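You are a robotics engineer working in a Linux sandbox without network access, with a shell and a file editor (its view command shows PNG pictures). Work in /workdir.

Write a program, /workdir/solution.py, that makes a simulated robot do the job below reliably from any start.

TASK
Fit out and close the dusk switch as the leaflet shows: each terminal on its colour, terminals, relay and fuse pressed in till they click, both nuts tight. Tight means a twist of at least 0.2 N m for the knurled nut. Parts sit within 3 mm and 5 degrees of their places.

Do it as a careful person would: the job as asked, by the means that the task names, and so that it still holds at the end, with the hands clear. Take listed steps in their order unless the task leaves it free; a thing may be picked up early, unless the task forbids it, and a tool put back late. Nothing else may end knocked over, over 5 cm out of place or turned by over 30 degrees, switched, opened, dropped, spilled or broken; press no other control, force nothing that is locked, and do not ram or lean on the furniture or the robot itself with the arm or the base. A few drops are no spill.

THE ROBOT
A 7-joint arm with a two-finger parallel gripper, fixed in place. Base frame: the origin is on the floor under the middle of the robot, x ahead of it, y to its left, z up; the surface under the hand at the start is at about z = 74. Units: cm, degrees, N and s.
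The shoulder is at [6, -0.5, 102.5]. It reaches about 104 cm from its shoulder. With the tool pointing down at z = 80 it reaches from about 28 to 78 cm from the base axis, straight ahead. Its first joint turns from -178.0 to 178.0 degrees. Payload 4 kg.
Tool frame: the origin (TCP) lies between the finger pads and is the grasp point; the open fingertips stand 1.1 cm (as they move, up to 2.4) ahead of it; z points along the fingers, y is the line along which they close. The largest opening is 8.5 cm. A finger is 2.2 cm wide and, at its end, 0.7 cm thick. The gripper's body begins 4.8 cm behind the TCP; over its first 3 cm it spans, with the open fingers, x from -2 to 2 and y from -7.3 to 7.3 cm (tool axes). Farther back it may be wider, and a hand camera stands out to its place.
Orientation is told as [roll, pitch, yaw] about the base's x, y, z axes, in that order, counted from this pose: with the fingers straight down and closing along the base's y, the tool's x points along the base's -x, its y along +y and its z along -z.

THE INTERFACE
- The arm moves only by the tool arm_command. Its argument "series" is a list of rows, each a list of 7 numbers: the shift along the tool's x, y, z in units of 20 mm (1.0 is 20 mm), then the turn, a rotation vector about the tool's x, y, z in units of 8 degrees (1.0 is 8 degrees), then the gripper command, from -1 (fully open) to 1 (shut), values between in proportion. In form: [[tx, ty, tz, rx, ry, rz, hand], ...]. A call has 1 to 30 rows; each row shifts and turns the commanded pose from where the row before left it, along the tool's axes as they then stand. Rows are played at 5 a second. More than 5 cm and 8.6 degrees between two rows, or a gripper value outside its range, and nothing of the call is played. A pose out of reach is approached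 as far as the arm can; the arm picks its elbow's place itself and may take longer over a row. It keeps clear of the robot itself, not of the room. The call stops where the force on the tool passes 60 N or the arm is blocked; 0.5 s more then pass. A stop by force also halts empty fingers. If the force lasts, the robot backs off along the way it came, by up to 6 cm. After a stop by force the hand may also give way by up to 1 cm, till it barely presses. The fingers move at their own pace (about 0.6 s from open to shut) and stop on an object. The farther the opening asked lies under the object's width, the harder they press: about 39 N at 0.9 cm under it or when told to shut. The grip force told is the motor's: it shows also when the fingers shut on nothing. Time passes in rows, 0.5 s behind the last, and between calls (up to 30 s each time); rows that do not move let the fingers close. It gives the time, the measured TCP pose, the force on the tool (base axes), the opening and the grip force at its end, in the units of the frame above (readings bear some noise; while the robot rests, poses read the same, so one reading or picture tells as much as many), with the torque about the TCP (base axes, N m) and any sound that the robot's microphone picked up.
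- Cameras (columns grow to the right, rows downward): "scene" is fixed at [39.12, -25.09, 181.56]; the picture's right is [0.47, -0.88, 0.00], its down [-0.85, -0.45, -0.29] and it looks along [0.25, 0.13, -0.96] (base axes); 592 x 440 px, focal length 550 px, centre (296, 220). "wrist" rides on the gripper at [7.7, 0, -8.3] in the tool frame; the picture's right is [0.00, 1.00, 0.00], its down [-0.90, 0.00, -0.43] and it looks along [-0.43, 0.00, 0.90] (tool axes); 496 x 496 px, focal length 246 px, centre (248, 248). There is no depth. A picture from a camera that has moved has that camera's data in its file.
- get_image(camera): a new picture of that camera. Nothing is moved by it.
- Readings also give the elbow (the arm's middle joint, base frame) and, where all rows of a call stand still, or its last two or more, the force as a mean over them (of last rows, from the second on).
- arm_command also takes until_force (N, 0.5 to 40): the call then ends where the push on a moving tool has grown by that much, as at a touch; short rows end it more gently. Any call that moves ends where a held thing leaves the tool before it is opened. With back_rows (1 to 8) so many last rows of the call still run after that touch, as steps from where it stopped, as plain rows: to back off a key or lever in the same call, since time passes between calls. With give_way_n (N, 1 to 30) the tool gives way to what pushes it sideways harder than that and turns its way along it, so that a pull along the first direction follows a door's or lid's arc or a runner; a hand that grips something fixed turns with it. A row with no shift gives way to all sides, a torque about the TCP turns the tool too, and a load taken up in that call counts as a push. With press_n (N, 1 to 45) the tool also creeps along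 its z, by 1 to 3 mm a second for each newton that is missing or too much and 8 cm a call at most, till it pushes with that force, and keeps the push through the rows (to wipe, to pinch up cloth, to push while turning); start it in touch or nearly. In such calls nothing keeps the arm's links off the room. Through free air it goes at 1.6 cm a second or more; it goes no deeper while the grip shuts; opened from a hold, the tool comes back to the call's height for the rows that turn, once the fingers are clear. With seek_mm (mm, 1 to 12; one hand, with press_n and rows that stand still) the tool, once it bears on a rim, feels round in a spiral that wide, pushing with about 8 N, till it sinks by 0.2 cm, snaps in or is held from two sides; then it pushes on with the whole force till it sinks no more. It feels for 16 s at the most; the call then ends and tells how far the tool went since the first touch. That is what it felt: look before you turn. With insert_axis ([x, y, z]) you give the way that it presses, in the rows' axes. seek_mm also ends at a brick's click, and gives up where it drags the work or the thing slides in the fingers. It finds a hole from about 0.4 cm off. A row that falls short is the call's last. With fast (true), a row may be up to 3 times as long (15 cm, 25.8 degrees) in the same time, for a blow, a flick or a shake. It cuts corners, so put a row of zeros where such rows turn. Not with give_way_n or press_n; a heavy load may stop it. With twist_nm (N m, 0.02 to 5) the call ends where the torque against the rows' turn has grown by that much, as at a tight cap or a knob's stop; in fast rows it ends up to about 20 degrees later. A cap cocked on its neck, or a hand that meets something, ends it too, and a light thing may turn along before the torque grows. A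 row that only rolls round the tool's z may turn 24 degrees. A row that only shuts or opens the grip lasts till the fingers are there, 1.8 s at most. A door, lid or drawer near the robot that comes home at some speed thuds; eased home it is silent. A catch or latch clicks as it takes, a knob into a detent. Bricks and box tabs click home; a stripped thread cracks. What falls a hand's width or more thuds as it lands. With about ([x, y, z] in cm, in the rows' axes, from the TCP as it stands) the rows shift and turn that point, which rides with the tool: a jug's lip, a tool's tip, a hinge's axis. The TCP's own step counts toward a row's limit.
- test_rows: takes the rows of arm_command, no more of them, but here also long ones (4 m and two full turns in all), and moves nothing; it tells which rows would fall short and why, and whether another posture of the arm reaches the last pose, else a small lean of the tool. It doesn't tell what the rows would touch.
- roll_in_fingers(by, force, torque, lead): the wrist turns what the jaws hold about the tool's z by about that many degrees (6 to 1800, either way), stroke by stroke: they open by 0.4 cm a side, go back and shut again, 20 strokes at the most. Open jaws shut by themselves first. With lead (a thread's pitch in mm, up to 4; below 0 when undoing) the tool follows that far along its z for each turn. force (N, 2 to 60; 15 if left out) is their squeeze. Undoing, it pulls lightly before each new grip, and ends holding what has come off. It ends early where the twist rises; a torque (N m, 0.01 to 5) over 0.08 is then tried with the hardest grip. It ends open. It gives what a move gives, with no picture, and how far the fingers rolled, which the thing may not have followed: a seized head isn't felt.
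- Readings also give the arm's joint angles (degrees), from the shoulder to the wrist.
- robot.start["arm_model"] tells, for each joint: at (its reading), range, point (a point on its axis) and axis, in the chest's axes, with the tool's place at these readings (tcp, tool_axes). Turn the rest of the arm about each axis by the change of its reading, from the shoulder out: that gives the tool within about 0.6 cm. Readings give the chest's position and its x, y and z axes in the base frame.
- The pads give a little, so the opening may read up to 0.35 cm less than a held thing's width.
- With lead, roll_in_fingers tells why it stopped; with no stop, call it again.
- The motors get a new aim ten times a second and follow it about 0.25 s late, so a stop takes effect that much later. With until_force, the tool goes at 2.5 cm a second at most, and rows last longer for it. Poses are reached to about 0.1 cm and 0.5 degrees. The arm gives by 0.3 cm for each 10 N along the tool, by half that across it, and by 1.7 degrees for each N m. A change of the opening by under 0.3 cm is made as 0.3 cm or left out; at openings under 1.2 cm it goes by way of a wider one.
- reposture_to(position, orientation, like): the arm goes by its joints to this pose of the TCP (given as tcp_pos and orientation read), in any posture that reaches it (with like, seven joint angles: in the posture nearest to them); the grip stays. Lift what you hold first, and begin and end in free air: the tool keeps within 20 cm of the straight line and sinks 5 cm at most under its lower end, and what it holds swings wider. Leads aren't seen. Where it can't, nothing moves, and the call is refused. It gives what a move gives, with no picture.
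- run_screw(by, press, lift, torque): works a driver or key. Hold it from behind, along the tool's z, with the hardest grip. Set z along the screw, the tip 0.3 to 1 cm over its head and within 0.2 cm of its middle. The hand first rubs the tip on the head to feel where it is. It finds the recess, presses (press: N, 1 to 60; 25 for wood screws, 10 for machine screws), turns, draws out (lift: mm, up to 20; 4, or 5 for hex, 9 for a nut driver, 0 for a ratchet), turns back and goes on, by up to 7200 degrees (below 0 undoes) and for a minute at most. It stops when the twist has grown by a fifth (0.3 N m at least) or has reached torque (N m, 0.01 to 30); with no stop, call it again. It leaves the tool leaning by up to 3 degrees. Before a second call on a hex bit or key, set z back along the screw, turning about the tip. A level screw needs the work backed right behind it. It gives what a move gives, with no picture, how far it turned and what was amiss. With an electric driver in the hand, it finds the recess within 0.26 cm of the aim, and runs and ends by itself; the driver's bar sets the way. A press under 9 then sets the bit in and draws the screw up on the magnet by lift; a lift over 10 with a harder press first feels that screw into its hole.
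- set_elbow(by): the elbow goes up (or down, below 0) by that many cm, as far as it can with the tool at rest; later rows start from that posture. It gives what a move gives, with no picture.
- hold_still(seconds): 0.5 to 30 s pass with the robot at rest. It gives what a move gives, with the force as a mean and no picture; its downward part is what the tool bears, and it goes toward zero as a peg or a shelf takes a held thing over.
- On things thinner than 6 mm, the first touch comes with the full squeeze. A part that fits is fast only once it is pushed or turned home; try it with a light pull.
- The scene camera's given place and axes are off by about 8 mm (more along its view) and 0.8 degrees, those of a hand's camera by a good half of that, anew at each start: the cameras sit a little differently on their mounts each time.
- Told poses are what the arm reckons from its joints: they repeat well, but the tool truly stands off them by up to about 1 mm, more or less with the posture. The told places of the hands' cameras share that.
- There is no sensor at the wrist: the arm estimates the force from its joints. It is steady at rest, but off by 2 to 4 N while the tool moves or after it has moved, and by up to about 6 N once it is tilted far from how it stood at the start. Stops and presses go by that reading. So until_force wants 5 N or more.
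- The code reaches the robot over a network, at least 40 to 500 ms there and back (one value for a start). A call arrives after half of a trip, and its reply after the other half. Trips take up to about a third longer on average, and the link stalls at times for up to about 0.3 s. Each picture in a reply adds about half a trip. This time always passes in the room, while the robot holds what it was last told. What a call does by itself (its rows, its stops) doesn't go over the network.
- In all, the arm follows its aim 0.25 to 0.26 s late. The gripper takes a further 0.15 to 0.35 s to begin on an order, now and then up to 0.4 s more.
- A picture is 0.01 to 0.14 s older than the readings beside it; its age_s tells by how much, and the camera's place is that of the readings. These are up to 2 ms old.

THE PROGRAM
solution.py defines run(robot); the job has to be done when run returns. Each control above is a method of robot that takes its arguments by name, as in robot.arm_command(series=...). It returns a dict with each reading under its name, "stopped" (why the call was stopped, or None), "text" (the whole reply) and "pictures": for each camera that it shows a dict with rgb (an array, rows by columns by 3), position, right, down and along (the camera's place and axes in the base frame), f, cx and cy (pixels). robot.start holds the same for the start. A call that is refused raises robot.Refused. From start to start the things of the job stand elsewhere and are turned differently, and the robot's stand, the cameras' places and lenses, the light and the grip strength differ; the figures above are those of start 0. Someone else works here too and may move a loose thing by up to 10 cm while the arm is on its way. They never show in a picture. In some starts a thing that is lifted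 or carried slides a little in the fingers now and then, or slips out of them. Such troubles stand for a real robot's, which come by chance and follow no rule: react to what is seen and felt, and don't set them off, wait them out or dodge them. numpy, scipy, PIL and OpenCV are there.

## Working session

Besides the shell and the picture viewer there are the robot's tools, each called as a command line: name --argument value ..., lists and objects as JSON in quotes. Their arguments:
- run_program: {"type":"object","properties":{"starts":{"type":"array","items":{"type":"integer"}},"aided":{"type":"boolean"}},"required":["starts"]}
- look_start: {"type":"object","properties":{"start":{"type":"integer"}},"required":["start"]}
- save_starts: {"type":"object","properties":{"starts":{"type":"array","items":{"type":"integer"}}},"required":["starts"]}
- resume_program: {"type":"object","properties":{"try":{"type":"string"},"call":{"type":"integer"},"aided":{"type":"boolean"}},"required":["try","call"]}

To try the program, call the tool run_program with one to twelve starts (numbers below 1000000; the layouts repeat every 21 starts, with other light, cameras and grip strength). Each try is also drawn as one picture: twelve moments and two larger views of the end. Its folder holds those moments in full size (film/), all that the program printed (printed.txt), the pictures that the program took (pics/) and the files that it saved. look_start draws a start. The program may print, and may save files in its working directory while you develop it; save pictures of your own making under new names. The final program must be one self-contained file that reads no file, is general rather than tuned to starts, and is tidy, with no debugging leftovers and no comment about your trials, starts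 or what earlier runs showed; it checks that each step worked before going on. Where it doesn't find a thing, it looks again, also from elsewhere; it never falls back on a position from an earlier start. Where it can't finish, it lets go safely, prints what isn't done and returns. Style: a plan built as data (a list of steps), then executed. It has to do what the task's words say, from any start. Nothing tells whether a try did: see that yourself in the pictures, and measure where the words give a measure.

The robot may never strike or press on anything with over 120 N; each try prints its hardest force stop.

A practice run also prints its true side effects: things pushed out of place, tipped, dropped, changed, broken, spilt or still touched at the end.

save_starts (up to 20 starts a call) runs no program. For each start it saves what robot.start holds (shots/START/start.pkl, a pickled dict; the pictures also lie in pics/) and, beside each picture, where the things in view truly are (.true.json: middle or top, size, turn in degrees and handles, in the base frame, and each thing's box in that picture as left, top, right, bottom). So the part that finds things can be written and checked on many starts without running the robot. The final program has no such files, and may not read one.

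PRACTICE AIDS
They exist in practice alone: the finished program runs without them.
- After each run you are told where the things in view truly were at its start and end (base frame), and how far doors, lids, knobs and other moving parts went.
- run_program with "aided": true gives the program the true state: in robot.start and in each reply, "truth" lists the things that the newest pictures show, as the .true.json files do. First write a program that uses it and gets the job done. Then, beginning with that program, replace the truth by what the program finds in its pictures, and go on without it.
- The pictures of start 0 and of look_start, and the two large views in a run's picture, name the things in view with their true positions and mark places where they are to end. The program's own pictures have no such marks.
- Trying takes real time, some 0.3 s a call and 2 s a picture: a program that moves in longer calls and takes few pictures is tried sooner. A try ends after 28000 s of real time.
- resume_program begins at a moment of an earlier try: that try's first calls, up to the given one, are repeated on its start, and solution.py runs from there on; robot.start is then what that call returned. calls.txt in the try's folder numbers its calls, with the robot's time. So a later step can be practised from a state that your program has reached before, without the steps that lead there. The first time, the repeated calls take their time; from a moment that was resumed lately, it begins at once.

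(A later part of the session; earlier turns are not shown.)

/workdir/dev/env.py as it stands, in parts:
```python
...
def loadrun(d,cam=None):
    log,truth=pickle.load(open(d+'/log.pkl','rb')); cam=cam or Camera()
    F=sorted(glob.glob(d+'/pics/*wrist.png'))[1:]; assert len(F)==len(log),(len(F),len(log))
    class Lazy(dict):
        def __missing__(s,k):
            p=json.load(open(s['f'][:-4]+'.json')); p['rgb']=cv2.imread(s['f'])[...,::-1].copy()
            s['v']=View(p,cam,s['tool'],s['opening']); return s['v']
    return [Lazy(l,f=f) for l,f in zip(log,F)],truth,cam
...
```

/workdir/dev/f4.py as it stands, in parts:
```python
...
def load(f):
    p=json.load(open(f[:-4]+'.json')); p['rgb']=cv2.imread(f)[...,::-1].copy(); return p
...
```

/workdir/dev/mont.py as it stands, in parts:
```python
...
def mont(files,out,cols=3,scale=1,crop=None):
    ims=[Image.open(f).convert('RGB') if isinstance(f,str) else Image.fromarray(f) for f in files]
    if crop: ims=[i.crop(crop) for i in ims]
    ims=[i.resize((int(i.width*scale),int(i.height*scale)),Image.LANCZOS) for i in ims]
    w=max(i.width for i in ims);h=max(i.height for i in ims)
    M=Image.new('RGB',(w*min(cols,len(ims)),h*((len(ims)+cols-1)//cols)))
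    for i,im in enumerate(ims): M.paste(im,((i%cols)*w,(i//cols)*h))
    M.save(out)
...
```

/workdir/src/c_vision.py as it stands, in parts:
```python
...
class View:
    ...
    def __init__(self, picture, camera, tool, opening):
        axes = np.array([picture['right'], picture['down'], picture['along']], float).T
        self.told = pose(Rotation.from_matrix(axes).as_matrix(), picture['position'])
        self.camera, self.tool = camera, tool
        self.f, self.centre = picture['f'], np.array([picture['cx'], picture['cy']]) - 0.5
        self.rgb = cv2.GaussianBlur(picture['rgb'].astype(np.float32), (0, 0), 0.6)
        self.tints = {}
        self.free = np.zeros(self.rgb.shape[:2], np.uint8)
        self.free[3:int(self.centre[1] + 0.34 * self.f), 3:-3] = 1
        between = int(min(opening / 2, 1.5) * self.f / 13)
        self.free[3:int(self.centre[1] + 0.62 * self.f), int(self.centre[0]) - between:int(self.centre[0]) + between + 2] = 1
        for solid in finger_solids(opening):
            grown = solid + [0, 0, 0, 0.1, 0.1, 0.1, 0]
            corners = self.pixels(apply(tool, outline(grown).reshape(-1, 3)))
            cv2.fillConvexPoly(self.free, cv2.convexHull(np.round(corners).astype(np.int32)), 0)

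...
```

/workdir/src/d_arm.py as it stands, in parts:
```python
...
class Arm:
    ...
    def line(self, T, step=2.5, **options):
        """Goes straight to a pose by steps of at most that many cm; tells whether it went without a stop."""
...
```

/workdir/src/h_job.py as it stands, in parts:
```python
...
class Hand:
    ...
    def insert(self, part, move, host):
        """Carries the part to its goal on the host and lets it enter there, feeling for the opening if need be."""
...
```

```bash
cd /workdir && grep -v "^ #.*w [0-9.]* hardest press[^/]*/ stops so far[^/]*$" runs/013_start0/printed.txt | cut -c1-230 | head -70
```

```text
#137 inspect black terminal m1.04/2 d[ 0.07 -0.03  0.  ] lean90.0  true[-0.02 -0.04 -0.03] tilt90
plan black terminal at[73.42 11.94 75.53] lean90 w2.6/3.8/3.8 tilt 25>65 goal[39.  24.  75.5] lean0  1s
#151 sight black terminal d[-0.05 -0.01  0.  ] ry0.9 e0.90 true[ 0.07 -0.03  0.04] tilt1/1
#165 inspect black terminal m1.04/2 d[0.01 0.   0.06] lean0.0  true[ 0.01 -0.02 -0.05] tilt0
plan black terminal at[38.99 24.02 75.55] lean0 w1.2/2.4/2.4 tilt 0>0 goal[ 60.44 -10.57  77.18] lean0 FINAL 0s
#181 sight black terminal d[-0.13 -0.01  0.  ] ry0.8 e0.73 true[ 0.06 -0.12 -0.06] tilt0/1 host d[-0.06  0.   -0.05] 0.0
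#187 sight black terminal d[ 0.04 -0.02  0.  ] ry-0.1 e0.74 true[ 0.04 -0.08 -0.11] tilt1/0 host d[ 0.01  0.   -0.  ] -0.1
#193 sight black terminal d[-0.01  0.01  0.  ] ry-0.2 e0.77 true[ 0.05 -0.06 -0.03] tilt1/0 host d[ 0.01 -0.   -0.  ] 0.1
  goal tool [ 60.54 -10.68  79.08]
 #198 arm_ {'until_force': 8} [ 60.54 -10.67  79.25] F [-0.  1.  1.] w 1.2 stopped in row 9: the force on the tool changed by as much as was asked
 #199 arm_ {'press_n': 15} [ 60.55 -10.65  79.23] F [-5.  2. 15.] w 1.2 
 #200 arm_ {'press_n': 22} [ 60.53 -10.65  79.16] F [-9.  3. 21.] w 1.2 heard: snap
 #201 arm_  [ 60.53 -10.65  79.15] F [-1.  1.  0.] w 2.39 
 #202 arm_  [ 60.59 -10.79  83.5 ] F [-0.  2. -3.] w 2.39 
#217 inspect black terminal GONE from [ 60.4  -10.55  77.2 ]
Trouble: the black terminal isn't in its place
 #333 repo  [40.19 53.85 83.53] F [-2. -4.  3.] w 4.0 stops so far: 1, the hardest at 69 N / stopped: the force on the tool passed its limit at 69 N (the readings are from after the stop); the commanded pose is now the meas
 #334 repo  [41.94 53.71 83.59] F [-1. -5.  2.] w 4.0 stops so far: 2, the hardest at 69 N / stopped: the force on the tool passed its limit at 66 N (the readings are from after the stop); the commanded pose is now the meas
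 #335 repo  [41.41 52.95 84.47] F [-3. -5.  3.] w 4.0 the wrist leant on something, up to 23 N / stops so far: 3, the hardest at 69 N / stopped: the arm was blocked (hand on something outside); the commanded pose is now the measur
 #336 repo  [41.23 52.85 84.37] F [ 3.  1. -4.] w 3.96 stops so far: 4, the hardest at 72 N / stopped: the force on the tool passed its limit at 72 N (the readings are from after the stop); the commanded pose is now the meas
 #337 repo  [47.52 50.34 84.47] F [ 29. -48.   4.] w 3.96 stops so far: 4, the hardest at 72 N
 #338 repo  [47.   50.81 84.56] F [ 0.  3. -0.] w 3.96 stops so far: 5, the hardest at 72 N / stopped: the force on the tool passed its limit at 63 N (the readings are from after the stop); the commanded pose is now the meas
 #339 repo  [49.19 50.58 84.97] F [-0.  2.  0.] w 4.0 stops so far: 6, the hardest at 72 N / stopped: the force on the tool passed its limit at 65 N (the readings are from after the stop); the commanded pose is now the meas
 #340 repo  [44.2  49.22 85.42] F [-2.  1. -1.] w 3.96 the wrist leant on something, up to 22 N / stops so far: 7, the hardest at 72 N / stopped: the arm was blocked (hand on something outside); the commanded pose is now the measu
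 #341 repo  [44.06 50.29 84.08] F [-1.  2. -1.] w 3.96 stops so far: 8, the hardest at 72 N / stopped: the force on the tool passed its limit at 69 N (the readings are from after the stop); the commanded pose is now the meas
 #342 repo  [43.74 49.29 84.49] F [-1.  3. -4.] w 3.96 the wrist leant on something, up to 14 N / stops so far: 9, the hardest at 72 N / stopped: the arm was blocked; the commanded pose is now the measured one
 #343 repo  [44.14 49.83 84.88] F [-0.  2. -2.] w 3.96 the wrist leant on something, up to 56 N / stops so far: 10, the hardest at 72 N / stopped: the arm was blocked (hand on something outside); the commanded pose is now the meas
 #344 repo  [44.69 49.15 85.75] F [-1.  2. -1.] w 3.96 the wrist leant on something, up to 28 N / stops so far: 11, the hardest at 72 N / stopped: the arm was blocked (hand on something outside); the commanded pose is now the meas
 #345 repo  [44.45 49.2  85.53] F [-1.  2. -1.] w 3.96 the wrist leant on something, up to 20 N / stops so far: 12, the hardest at 72 N / stopped: the arm was blocked (hand on something outside); the commanded pose is now the meas
 #346 repo  [54.87 49.84 88.86] F [0. 2. 1.] w 4.0 stops so far: 13, the hardest at 72 N / stopped: the force on the tool passed its limit at 63 N (the readings are from after the stop); the commanded pose is now the meas
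 #347 repo  [50.27 48.37 88.95] F [1. 2. 0.] w 3.96 the wrist leant on something, up to 20 N / stops so far: 14, the hardest at 72 N / stopped: the arm was blocked (hand on something outside); the commanded pose is now the measure
 #348 repo  [55.52 50.09 89.14] F [1. 2. 0.] w 3.96 stops so far: 15, the hardest at 74 N / stopped: the force on the tool passed its limit at 74 N (the readings are from after the stop); the commanded pose is now the meas
 #349 repo  [53.67 49.45 89.29] F [-1.  3.  1.] w 4.0 stops so far: 16, the hardest at 74 N / stopped: the force on the tool passed its limit at 64 N (the readings are from after the stop); the commanded pose is now the meas
 #350 repo  [50.68 48.38 89.42] F [ 0.  2. -0.] w 4.0 the wrist leant on something, up to 22 N / stops so far: 17, the hardest at 74 N / stopped: the force on the tool passed its limit at 62 N (the readings are from after the stop
 #351 repo  [50.8  46.23 89.48] F [ 0.  4. -2.] w 3.96 the wrist leant on something, up to 71 N / hardest press of base, trunk or arm so far: 71 N / stops so far: 18, the hardest at 74 N / stopped: the arm was blocked (hand on som
 #352 repo  [50.13 46.01 88.63] F [ 1.  3. -2.] w 3.96 the wrist leant on something, up to 45 N / hardest press of base, trunk or arm so far: 71 N / stops so far: 19, the hardest at 74 N / stopped: the arm was blocked (hand on som
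 #353 repo  [50.1  44.8  88.67] F [-0.  6. -2.] w 3.96 the wrist leant on something, up to 64 N / hardest press of base, trunk or arm so far: 71 N / stops so far: 20, the hardest at 74 N / stopped: the arm was blocked (hand on som
 #354 repo  [48.19 46.47 87.58] F [ 0.  5. -3.] w 3.96 the wrist leant on something, up to 39 N / hardest press of base, trunk or arm so far: 71 N / stops so far: 21, the hardest at 74 N / stopped: the arm was blocked (hand on som
 #355 repo  [46.43 48.98 86.64] F [1. 2. 0.] w 4.0 hardest press of base, trunk or arm so far: 71 N / stops so far: 22, the hardest at 74 N / stopped: the force on the tool passed its limit at 64 N (the readings are from after the
 #356 repo  [39.6  49.73 85.79] F [  1.   4. -16.] w 3.96 the wrist leant on something, up to 41 N / hardest press of base, trunk or arm so far: 71 N / stops so far: 23, the hardest at 74 N / stopped: the force on the tool passed 
 #357 repo  [37.29 50.2  87.07] F [1. 6. 2.] w 4.0 the wrist leant on something, up to 15 N / hardest press of base, trunk or arm so far: 71 N / stops so far: 24, the hardest at 74 N / stopped: the arm was blocked (hand on somethi
 #358 repo  [43.74 49.91 87.19] F [ 0.  3. -1.] w 3.96 hardest press of base, trunk or arm so far: 71 N / stops so far: 25, the hardest at 74 N / stopped: the force on the tool passed its limit at 63 N (the readings are from after
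 #359 repo  [40.38 49.76 86.  ] F [-2. -1. -6.] w 3.96 the wrist leant on something, up to 18 N / hardest press of base, trunk or arm so far: 71 N / stops so far: 26, the hardest at 74 N / stopped: the arm was blocked; the command
 #360 repo  [48.69 49.04 89.78] F [-1. -0. -0.] w 4.0 hardest press of base, trunk or arm so far: 71 N / stops so far: 27, the hardest at 74 N / stopped: the arm was blocked (hand on something outside); the commanded pose is now t
 #361 repo  [51.63 48.91 91.06] F [-3. -3.  2.] w 3.96 hardest press of base, trunk or arm so far: 71 N / stops so far: 28, the hardest at 74 N / stopped: the force on the tool passed its limit at 64 N (the readings are from after
 #362 repo  [45.59 48.77 89.49] F [-3.  1.  2.] w 3.96 the wrist leant on something, up to 41 N / hardest press of base, trunk or arm so far: 71 N / stops so far: 29, the hardest at 74 N / stopped: the arm was blocked (hand on som
 #363 repo  [48.38 48.11 91.06] F [1. 2. 0.] w 4.0 the wrist leant on something, up to 17 N / hardest press of base, trunk or arm so far: 71 N / stops so far: 30, the hardest at 74 N / stopped: the arm was blocked (hand on somethi
 #364 repo  [46.6  48.27 88.86] F [-0.  2. -7.] w 3.96 hardest press of base, trunk or arm so far: 71 N / stops so far: 31, the hardest at 74 N / stopped: the force on the tool passed its limit at 68 N (the readings are from after
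 #365 repo  [45.48 48.69 89.01] F [-1.  6. -4.] w 3.96 the wrist leant on something, up to 106 N / hardest press of base, trunk or arm so far: 71 N / stops so far: 32, the hardest at 74 N / stopped: the force on the tool passed it
 #366 repo  [46.98 48.17 90.18] F [ 0.  2. -2.] w 3.96 the wrist leant on something, up to 49 N / hardest press of base, trunk or arm so far: 71 N / stops so far: 33, the hardest at 74 N / stopped: the arm was blocked; the command
 #367 repo  [46.7  48.18 90.04] F [-1.  4. -0.] w 3.96 the wrist leant on something, up to 21 N / hardest press of base, trunk or arm so far: 71 N / stops so far: 34, the hardest at 74 N / stopped: the arm was blocked (hand on som
 #368 repo  [43.29 48.65 88.16] F [ 0.  5. -3.] w 3.96 the wrist leant on something, up to 25 N / hardest press of base, trunk or arm so far: 71 N / stops so far: 35, the hardest at 74 N / stopped: the arm was blocked (hand on som
 #373 repo  [37.21 50.34 88.53] F [ -2.   1. -12.] w 3.96 the wrist leant on something, up to 35 N / hardest press of base, trunk or arm so far: 71 N / stops so far: 36, the hardest at 74 N / stopped: the arm was blocked (hand on 
 #378 repo  [38.19 53.54 87.66] F [-0.  4.  0.] w 4.0 hardest press of base, trunk or arm so far: 71 N / stops so far: 37, the hardest at 74 N / stopped: the arm was blocked (hand on something outside); the commanded pose is now t
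 #379 repo  [38.28 52.14 87.91] F [-1.  3. -4.] w 3.96 the wrist leant on something, up to 90 N / hardest press of base, trunk or arm so far: 71 N / stops so far: 38, the hardest at 74 N / stopped: the arm was blocked (hand on som
 #382 repo  [46.17 50.63 90.43] F [-0.  2.  0.] w 4.0 hardest press of base, trunk or arm so far: 71 N / stops so far: 39, the hardest at 74 N / stopped: the arm was blocked (hand on something outside); the commanded pose is now t
 #383 repo  [42.55 49.7  90.37] F [ 1.  0. -1.] w 3.96 hardest press of base, trunk or arm so far: 71 N / stops so far: 40, the hardest at 74 N / stopped: the arm was blocked (hand on something outside); the commanded pose is now 
 #389 repo  [52.53 54.6  90.99] F [-1.  3. -7.] w 3.96 hardest press of base, trunk or arm so far: 71 N / stops so far: 41, the hardest at 74 N / stopped: the force on the tool passed its limit at 64 N (the readings are from after
 #390 repo  [48.63 51.48 91.41] F [-2.  4. -1.] w 3.96 hardest press of base, trunk or arm so far: 71 N / stops so far: 42, the hardest at 74 N / stopped: the arm was blocked (hand on something outside); the commanded pose is now 
 #391 repo  [44.83 49.45 92.  ] F [-1.  3. -2.] w 3.96 hardest press of base, trunk or arm so far: 71 N / stops so far: 43, the hardest at 74 N / stopped: the arm was blocked (hand on something outside); the commanded pose is now 
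 #399 repo  [47.31 49.96 88.36] F [ 0. -1. -5.] w 3.96 hardest press of base, trunk or arm so far: 71 N / stops so far: 44, the hardest at 74 N / stopped: the force on the tool passed its limit at 64 N (the readings are from after
 #401 repo  [49.06 51.14 89.05] F [0. 5. 2.] w 4.0 hardest press of base, trunk or arm so far: 71 N / stops so far: 45, the hardest at 74 N / stopped: the arm was blocked (hand on something outside); the commanded pose is now the 
 #403 repo  [44.87 53.95 92.  ] F [-1.  1.  5.] w 4.0 hardest press of base, trunk or arm so far: 71 N / stops so far: 46, the hardest at 74 N / stopped: the force on the tool passed its limit at 65 N (the readings are from after 
 #404 repo  [43.24 53.81 92.28] F [-1.  1.  0.] w 3.96 hardest press of base, trunk or arm so far: 71 N / stops so far: 47, the hardest at 74 N / stopped: the arm was blocked (hand on something outside); the commanded pose is now 
 #421 repo  [55.09 51.42 85.25] F [0. 4. 1.] w 3.96 hardest press of base, trunk or arm so far: 71 N / stops so far: 48, the hardest at 74 N / stopped: the force on the tool passed its limit at 66 N (the readings are from after th
 #422 repo  [54.5  49.98 85.44] F [-2.  4. -3.] w 3.96 the wrist leant on something, up to 31 N / hardest press of base, trunk or arm so far: 71 N / stops so far: 49, the hardest at 74 N / stopped: the arm was blocked (hand on som
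 #423 repo  [57.66 50.24 86.66] F [0. 2. 1.] w 3.96 hardest press of base, trunk or arm so far: 71 N / stops so far: 50, the hardest at 74 N / stopped: the force on the tool passed its limit at 63 N (the readings are from after th
 #424 repo  [55.67 50.42 87.31] F [1. 4. 4.] w 4.0 hardest press of base, trunk or arm so far: 71 N / stops so far: 51, the hardest at 74 N / stopped: the force on the tool passed its limit at 72 N (the readings are from after the
 #425 repo  [54.77 50.22 88.1 ] F [0. 4. 3.] w 4.0 the wrist leant on something, up to 68 N / hardest press of base, trunk or arm so far: 71 N / stops so far: 52, the hardest at 74 N / stopped: the arm was blocked (hand on somethi
 #426 repo  [48.2  54.56 86.78] F [1. 4. 1.] w 3.96 hardest press of base, trunk or arm so far: 71 N / stops so far: 53, the hardest at 74 N / stopped: the force on the tool passed its limit at 65 N (the readings are from after th
```

View /workdir/runs/013_start0/film.png

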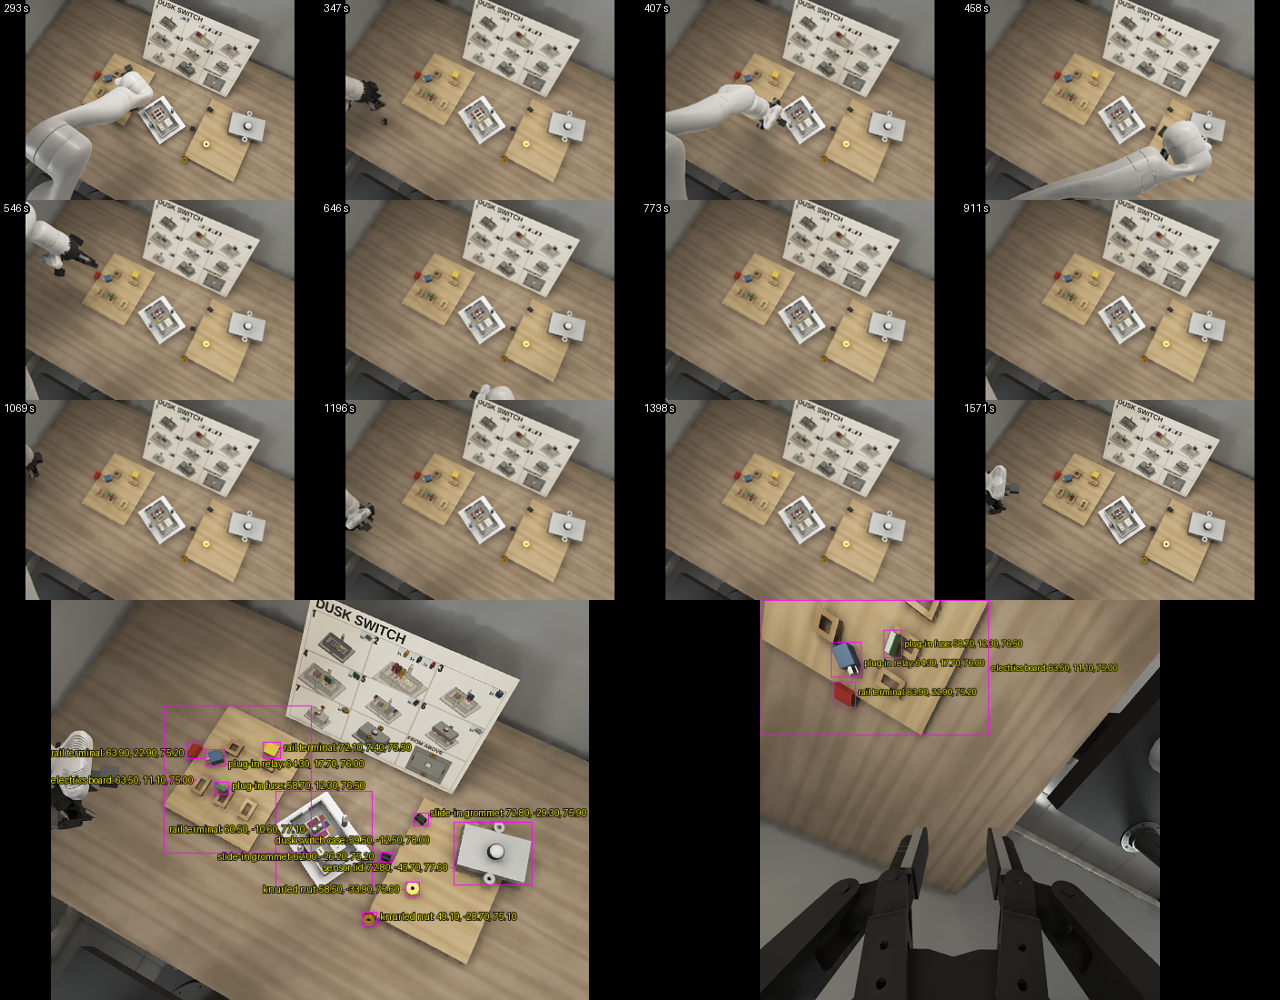

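```bash
cd /workdir && cat dev/mont.py && ls shots && python3 - <<'EOF'
import json,glob,numpy as np
for s in range(21):
    fs=glob.glob(f'shots/{s}/pics/*.true.json')
    if not fs: continue
    th={}
    for f in fs:
        for t in json.load(open(f))['things']: th[(t['name'],tuple(t['centre']))]=t
    c=[t for t in th.values() if 'case' in t['name']]
    P=np.array([t['centre'] for t in th.values()])
    print(s,'case',c[0]['centre'][:2] if c else None,'x %.0f..%.0f y %.0f..%.0f'%(P[:,0].min(),P[:,0].max(),P[:,1].min(),P[:,1].max()),len(th),{t['name'] for t in th.values()}-{'dusk switch case','slide-in grommet','sensor lid','rail terminal','plug-in relay','plug-in fuse','knurled nut'})
EOF
python3 dev/mont.py $(for s in 0 1 2 3 4 5 6 7 8 9 10 11 12 13 14 15 16 17 18 19; do echo shots/$s/pics/000_scene.png; done) -c 5 -s 0.5
```

```text
import sys
from PIL import Image
def mont(files,out,cols=3,scale=1,crop=None):
    ims=[Image.open(f).convert('RGB') if isinstance(f,str) else Image.fromarray(f) for f in files]
    if crop: ims=[i.crop(crop) for i in ims]
    ims=[i.resize((int(i.width*scale),int(i.height*scale)),Image.LANCZOS) for i in ims]
    w=max(i.width for i in ims);h=max(i.height for i in ims)
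    M=Image.new('RGB',(w*min(cols,len(ims)),h*((len(ims)+cols-1)//cols)))
    for i,im in enumerate(ims): M.paste(im,((i%cols)*w,(i//cols)*h))
    M.save(out)
if __name__=='__main__':
    import argparse
    p=argparse.ArgumentParser();p.add_argument('f',nargs='+');p.add_argument('-o',default='/tmp/m.png');p.add_argument('-c',type=int,default=3);p.add_argument('-s',type=float,default=1);p.add_argument('-x',type=int,nargs=4)
    a=p.parse_args();mont(a.f,a.o,a.c,a.s,a.x)
0
1
10
11
12
13
14
15
16
17
18
19
2
3
4
5
6
7
8
9
0 case [59.5, -12.5] x 49..73 y -46..23 11 set()
1 case [65.9, -2.8] x 48..73 y -40..32 11 set()
2 case [66.8, -7.7] x 50..76 y -45..26 12 {'electrics board'}
3 case [63.3, -15.4] x 55..81 y -50..20 11 set()
4 case [56.6, -1.7] x 52..79 y -36..33 12 {'electrics board'}
5 case [61.9, -4.7] x 54..80 y -41..32 12 {'electrics board'}
6 case [61.1, -3.7] x 42..72 y -35..29 13 {'closing board', 'electrics board'}
7 case [59.8, -4.8] x 45..85 y -41..26 13 {'dusk switch leaflet', 'electrics board'}
8 case [63.2, 0.2] x 51..76 y -31..35 12 {'electrics board'}
9 case [63.9, -13.3] x 56..83 y -45..23 12 {'electrics board'}
10 case [51.9, -13.1] x 44..71 y -47..4 12 {'closing board'}
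11 case [56.1, -13.5] x 45..70 y -51..23 12 {'closing board'}
12 case [66.1, -18.7] x 55..84 y -44..11 12 {'electrics board'}
13 case [63.3, 0.2] x 49..75 y -32..30 12 {'closing board'}
14 case [66.2, -16.6] x 49..77 y -53..16 12 {'electrics board'}
15 case [67.9, -5.9] x 50..78 y -44..28 12 {'closing board'}
16 case [61.5, -13.6] x 43..86 y -52..19 13 {'closing board', 'dusk switch leaflet'}
17 case [55.6, -7.5] x 43..69 y -44..28 12 {'closing board'}
18 case [57.6, -4.7] x 45..70 y -36..32 12 {'electrics board'}
19 case [59.2, -32.4] x 49..76 y -67..0 11 set()
```

View /tmp/m.png

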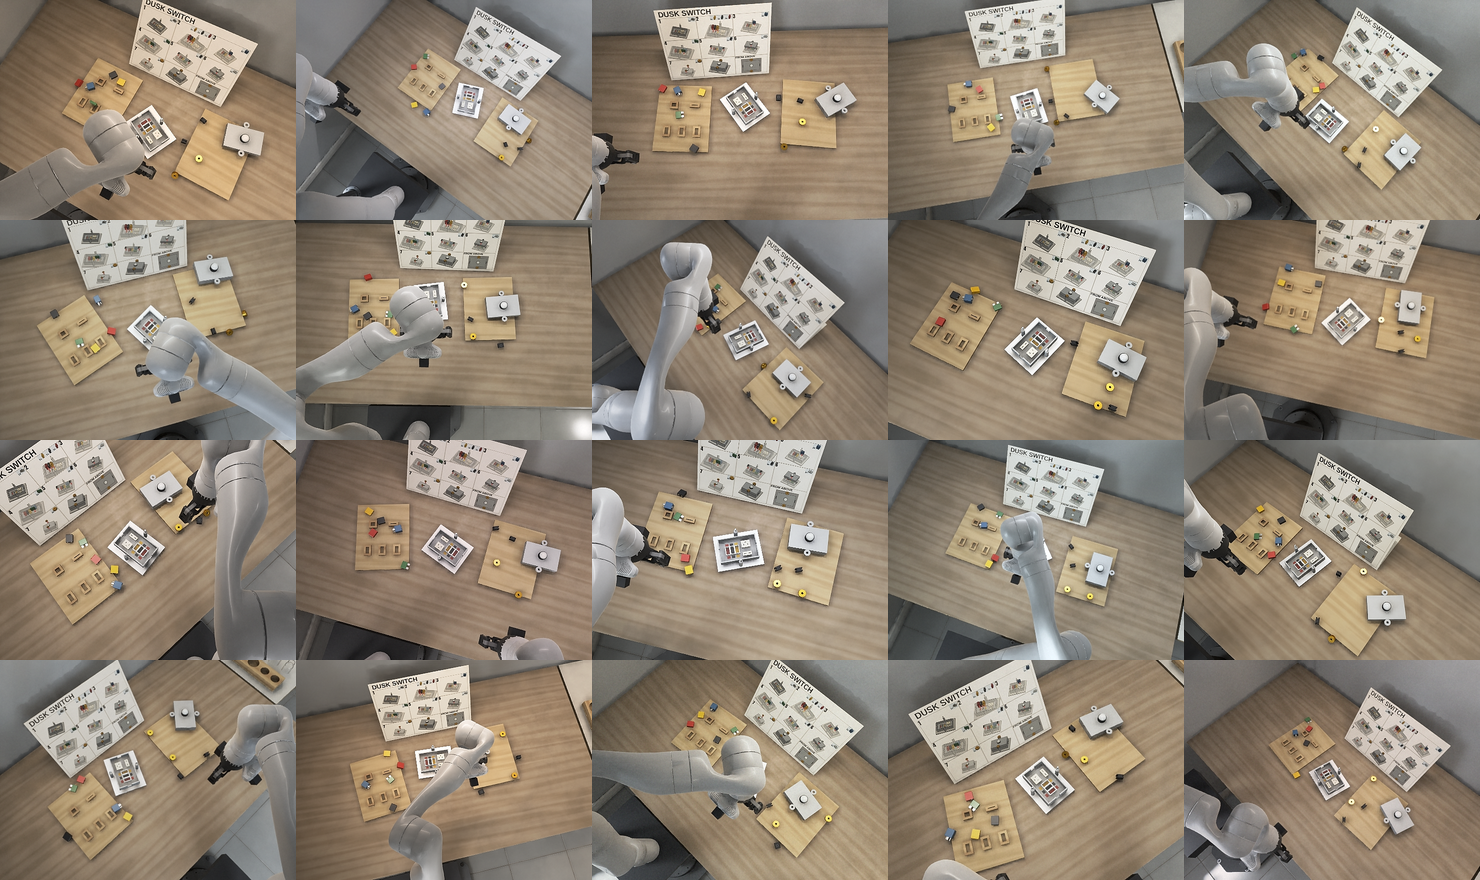

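```bash
cd /workdir && ls runs/013_start0/pics | grep wrist.png | tr '\n' ' ' ; python3 - <<'EOF'
import json,glob,numpy as np,cv2,sys
sys.path.insert(0,'dev'); from mont import mont
def ortho(files,x0=-10,x1=125,y0=-115,y1=95,res=0.5):
    xs=np.arange(x1,x0,-res); ys=np.arange(y1,y0,-res)
    P=np.stack(np.meshgrid(xs,ys,[74.],indexing='ij'),-1)[:,:,0]
    ims=[]
    for f in files:
        j=json.load(open(f[:-4]+'.json')); im=cv2.imread(f)[...,::-1].astype('f4')
        d=P-j['position']; z=d@j['along']; u=d@j['right']/z*j['f']+j['cx']; v=d@j['down']/z*j['f']+j['cy']
        ok=(z>1)&(u>0)&(u<im.shape[1]-1)&(v>0)&(v<(im.shape[0]-1 if 'scene' in f else 325))
        o=cv2.remap(im,u.astype('f4'),v.astype('f4'),cv2.INTER_LINEAR); o[~ok]=np.nan; ims.append(o)
    o=np.nan_to_num(np.nanmedian(ims,0)).astype('u1').copy()
    for y in range(-100,100,20): cv2.line(o,(int((y1-y)/res),0),(int((y1-y)/res),6),(255,255,0),1); cv2.putText(o,str(y),(int((y1-y)/res)-10,18),0,.35,(255,255,0))
    for x in range(0,125,20): cv2.putText(o,'-%d'%x,(0,int((x1-x)/res)+3),0,.35,(255,255,0))
    return o
import warnings; warnings.simplefilter('ignore')
ims=[]
for d in ['runs/013_start0','runs/006_start1','runs/006_start3','runs/006_start8','runs/006_start16','runs/006_start19']:
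    F=sorted(glob.glob(d+'/pics/*wrist.png')); F=[f for f in F if json.load(open(f[:-4]+'.json'))['position'][2]>104][:25]
    ims.append(ortho(F+glob.glob(d+'/pics/000_scene.png')))
F=sorted(glob.glob('runs/013_start0/pics/*wrist.png')); F=[f for f in F if json.load(open(f[:-4]+'.json'))['position'][1]>22]
ims+= [cv2.resize(cv2.imread(f)[:330,:,::-1],(420,270)) for f in F[1::max(1,len(F)//3)][:3]]
mont(ims,'/tmp/m.png',3)
EOF
```

```text
159_wrist.png 162_wrist.png 165_wrist.png 171_wrist.png 181_wrist.png 192_wrist.png 196_wrist.png 201_wrist.png 213_wrist.png 219_wrist.png 225_wrist.png 240_wrist.png 243_wrist.png 247_wrist.png 251_wrist.png 257_wrist.png 260_wrist.png 264_wrist.png 267_wrist.png 271_wrist.png 275_wrist.png 279_wrist.png 283_wrist.png 286_wrist.png 290_wrist.png 293_wrist.png 297_wrist.png 300_wrist.png 304_wrist.png 307_wrist.png 310_wrist.png 313_wrist.png 316_wrist.png 321_wrist.png 324_wrist.png 328_wrist.png 332_wrist.png 335_wrist.png 338_wrist.png 342_wrist.png 345_wrist.png 348_wrist.png 352_wrist.png 355_wrist.png 358_wrist.png 361_wrist.png 364_wrist.png 367_wrist.png 370_wrist.png 375_wrist.png 441_wrist.png 455_wrist.png 458_wrist.png 461_wrist.png 465_wrist.png 468_wrist.png 487_wrist.png 490_wrist.png 494_wrist.png 499_wrist.png 503_wrist.png 508_wrist.png 511_wrist.png 514_wrist.png 517_wrist.png 522_wrist.png 554_wrist.png 557_wrist.png 561_wrist.png 564_wrist.png 567_wrist.png 570_wrist.png 573_wrist.png 577_wrist.png 580_wrist.png 583_wrist.png 586_wrist.png 589_wrist.png 592_wrist.png 596_wrist.png 599_wrist.png 602_wrist.png 607_wrist.png 611_wrist.png 614_wrist.png 617_wrist.png 620_wrist.png 623_wrist.png 626_wrist.png 629_wrist.png 632_wrist.png 635_wrist.png 639_wrist.png 642_wrist.png 645_wrist.png 648_wrist.png 651_wrist.png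 656_wrist.png 710_wrist.png 717_wrist.png 721_wrist.png 725_wrist.png 729_wrist.png 733_wrist.png 736_wrist.png 739_wrist.png 744_wrist.png 747_wrist.png 751_wrist.png 
```

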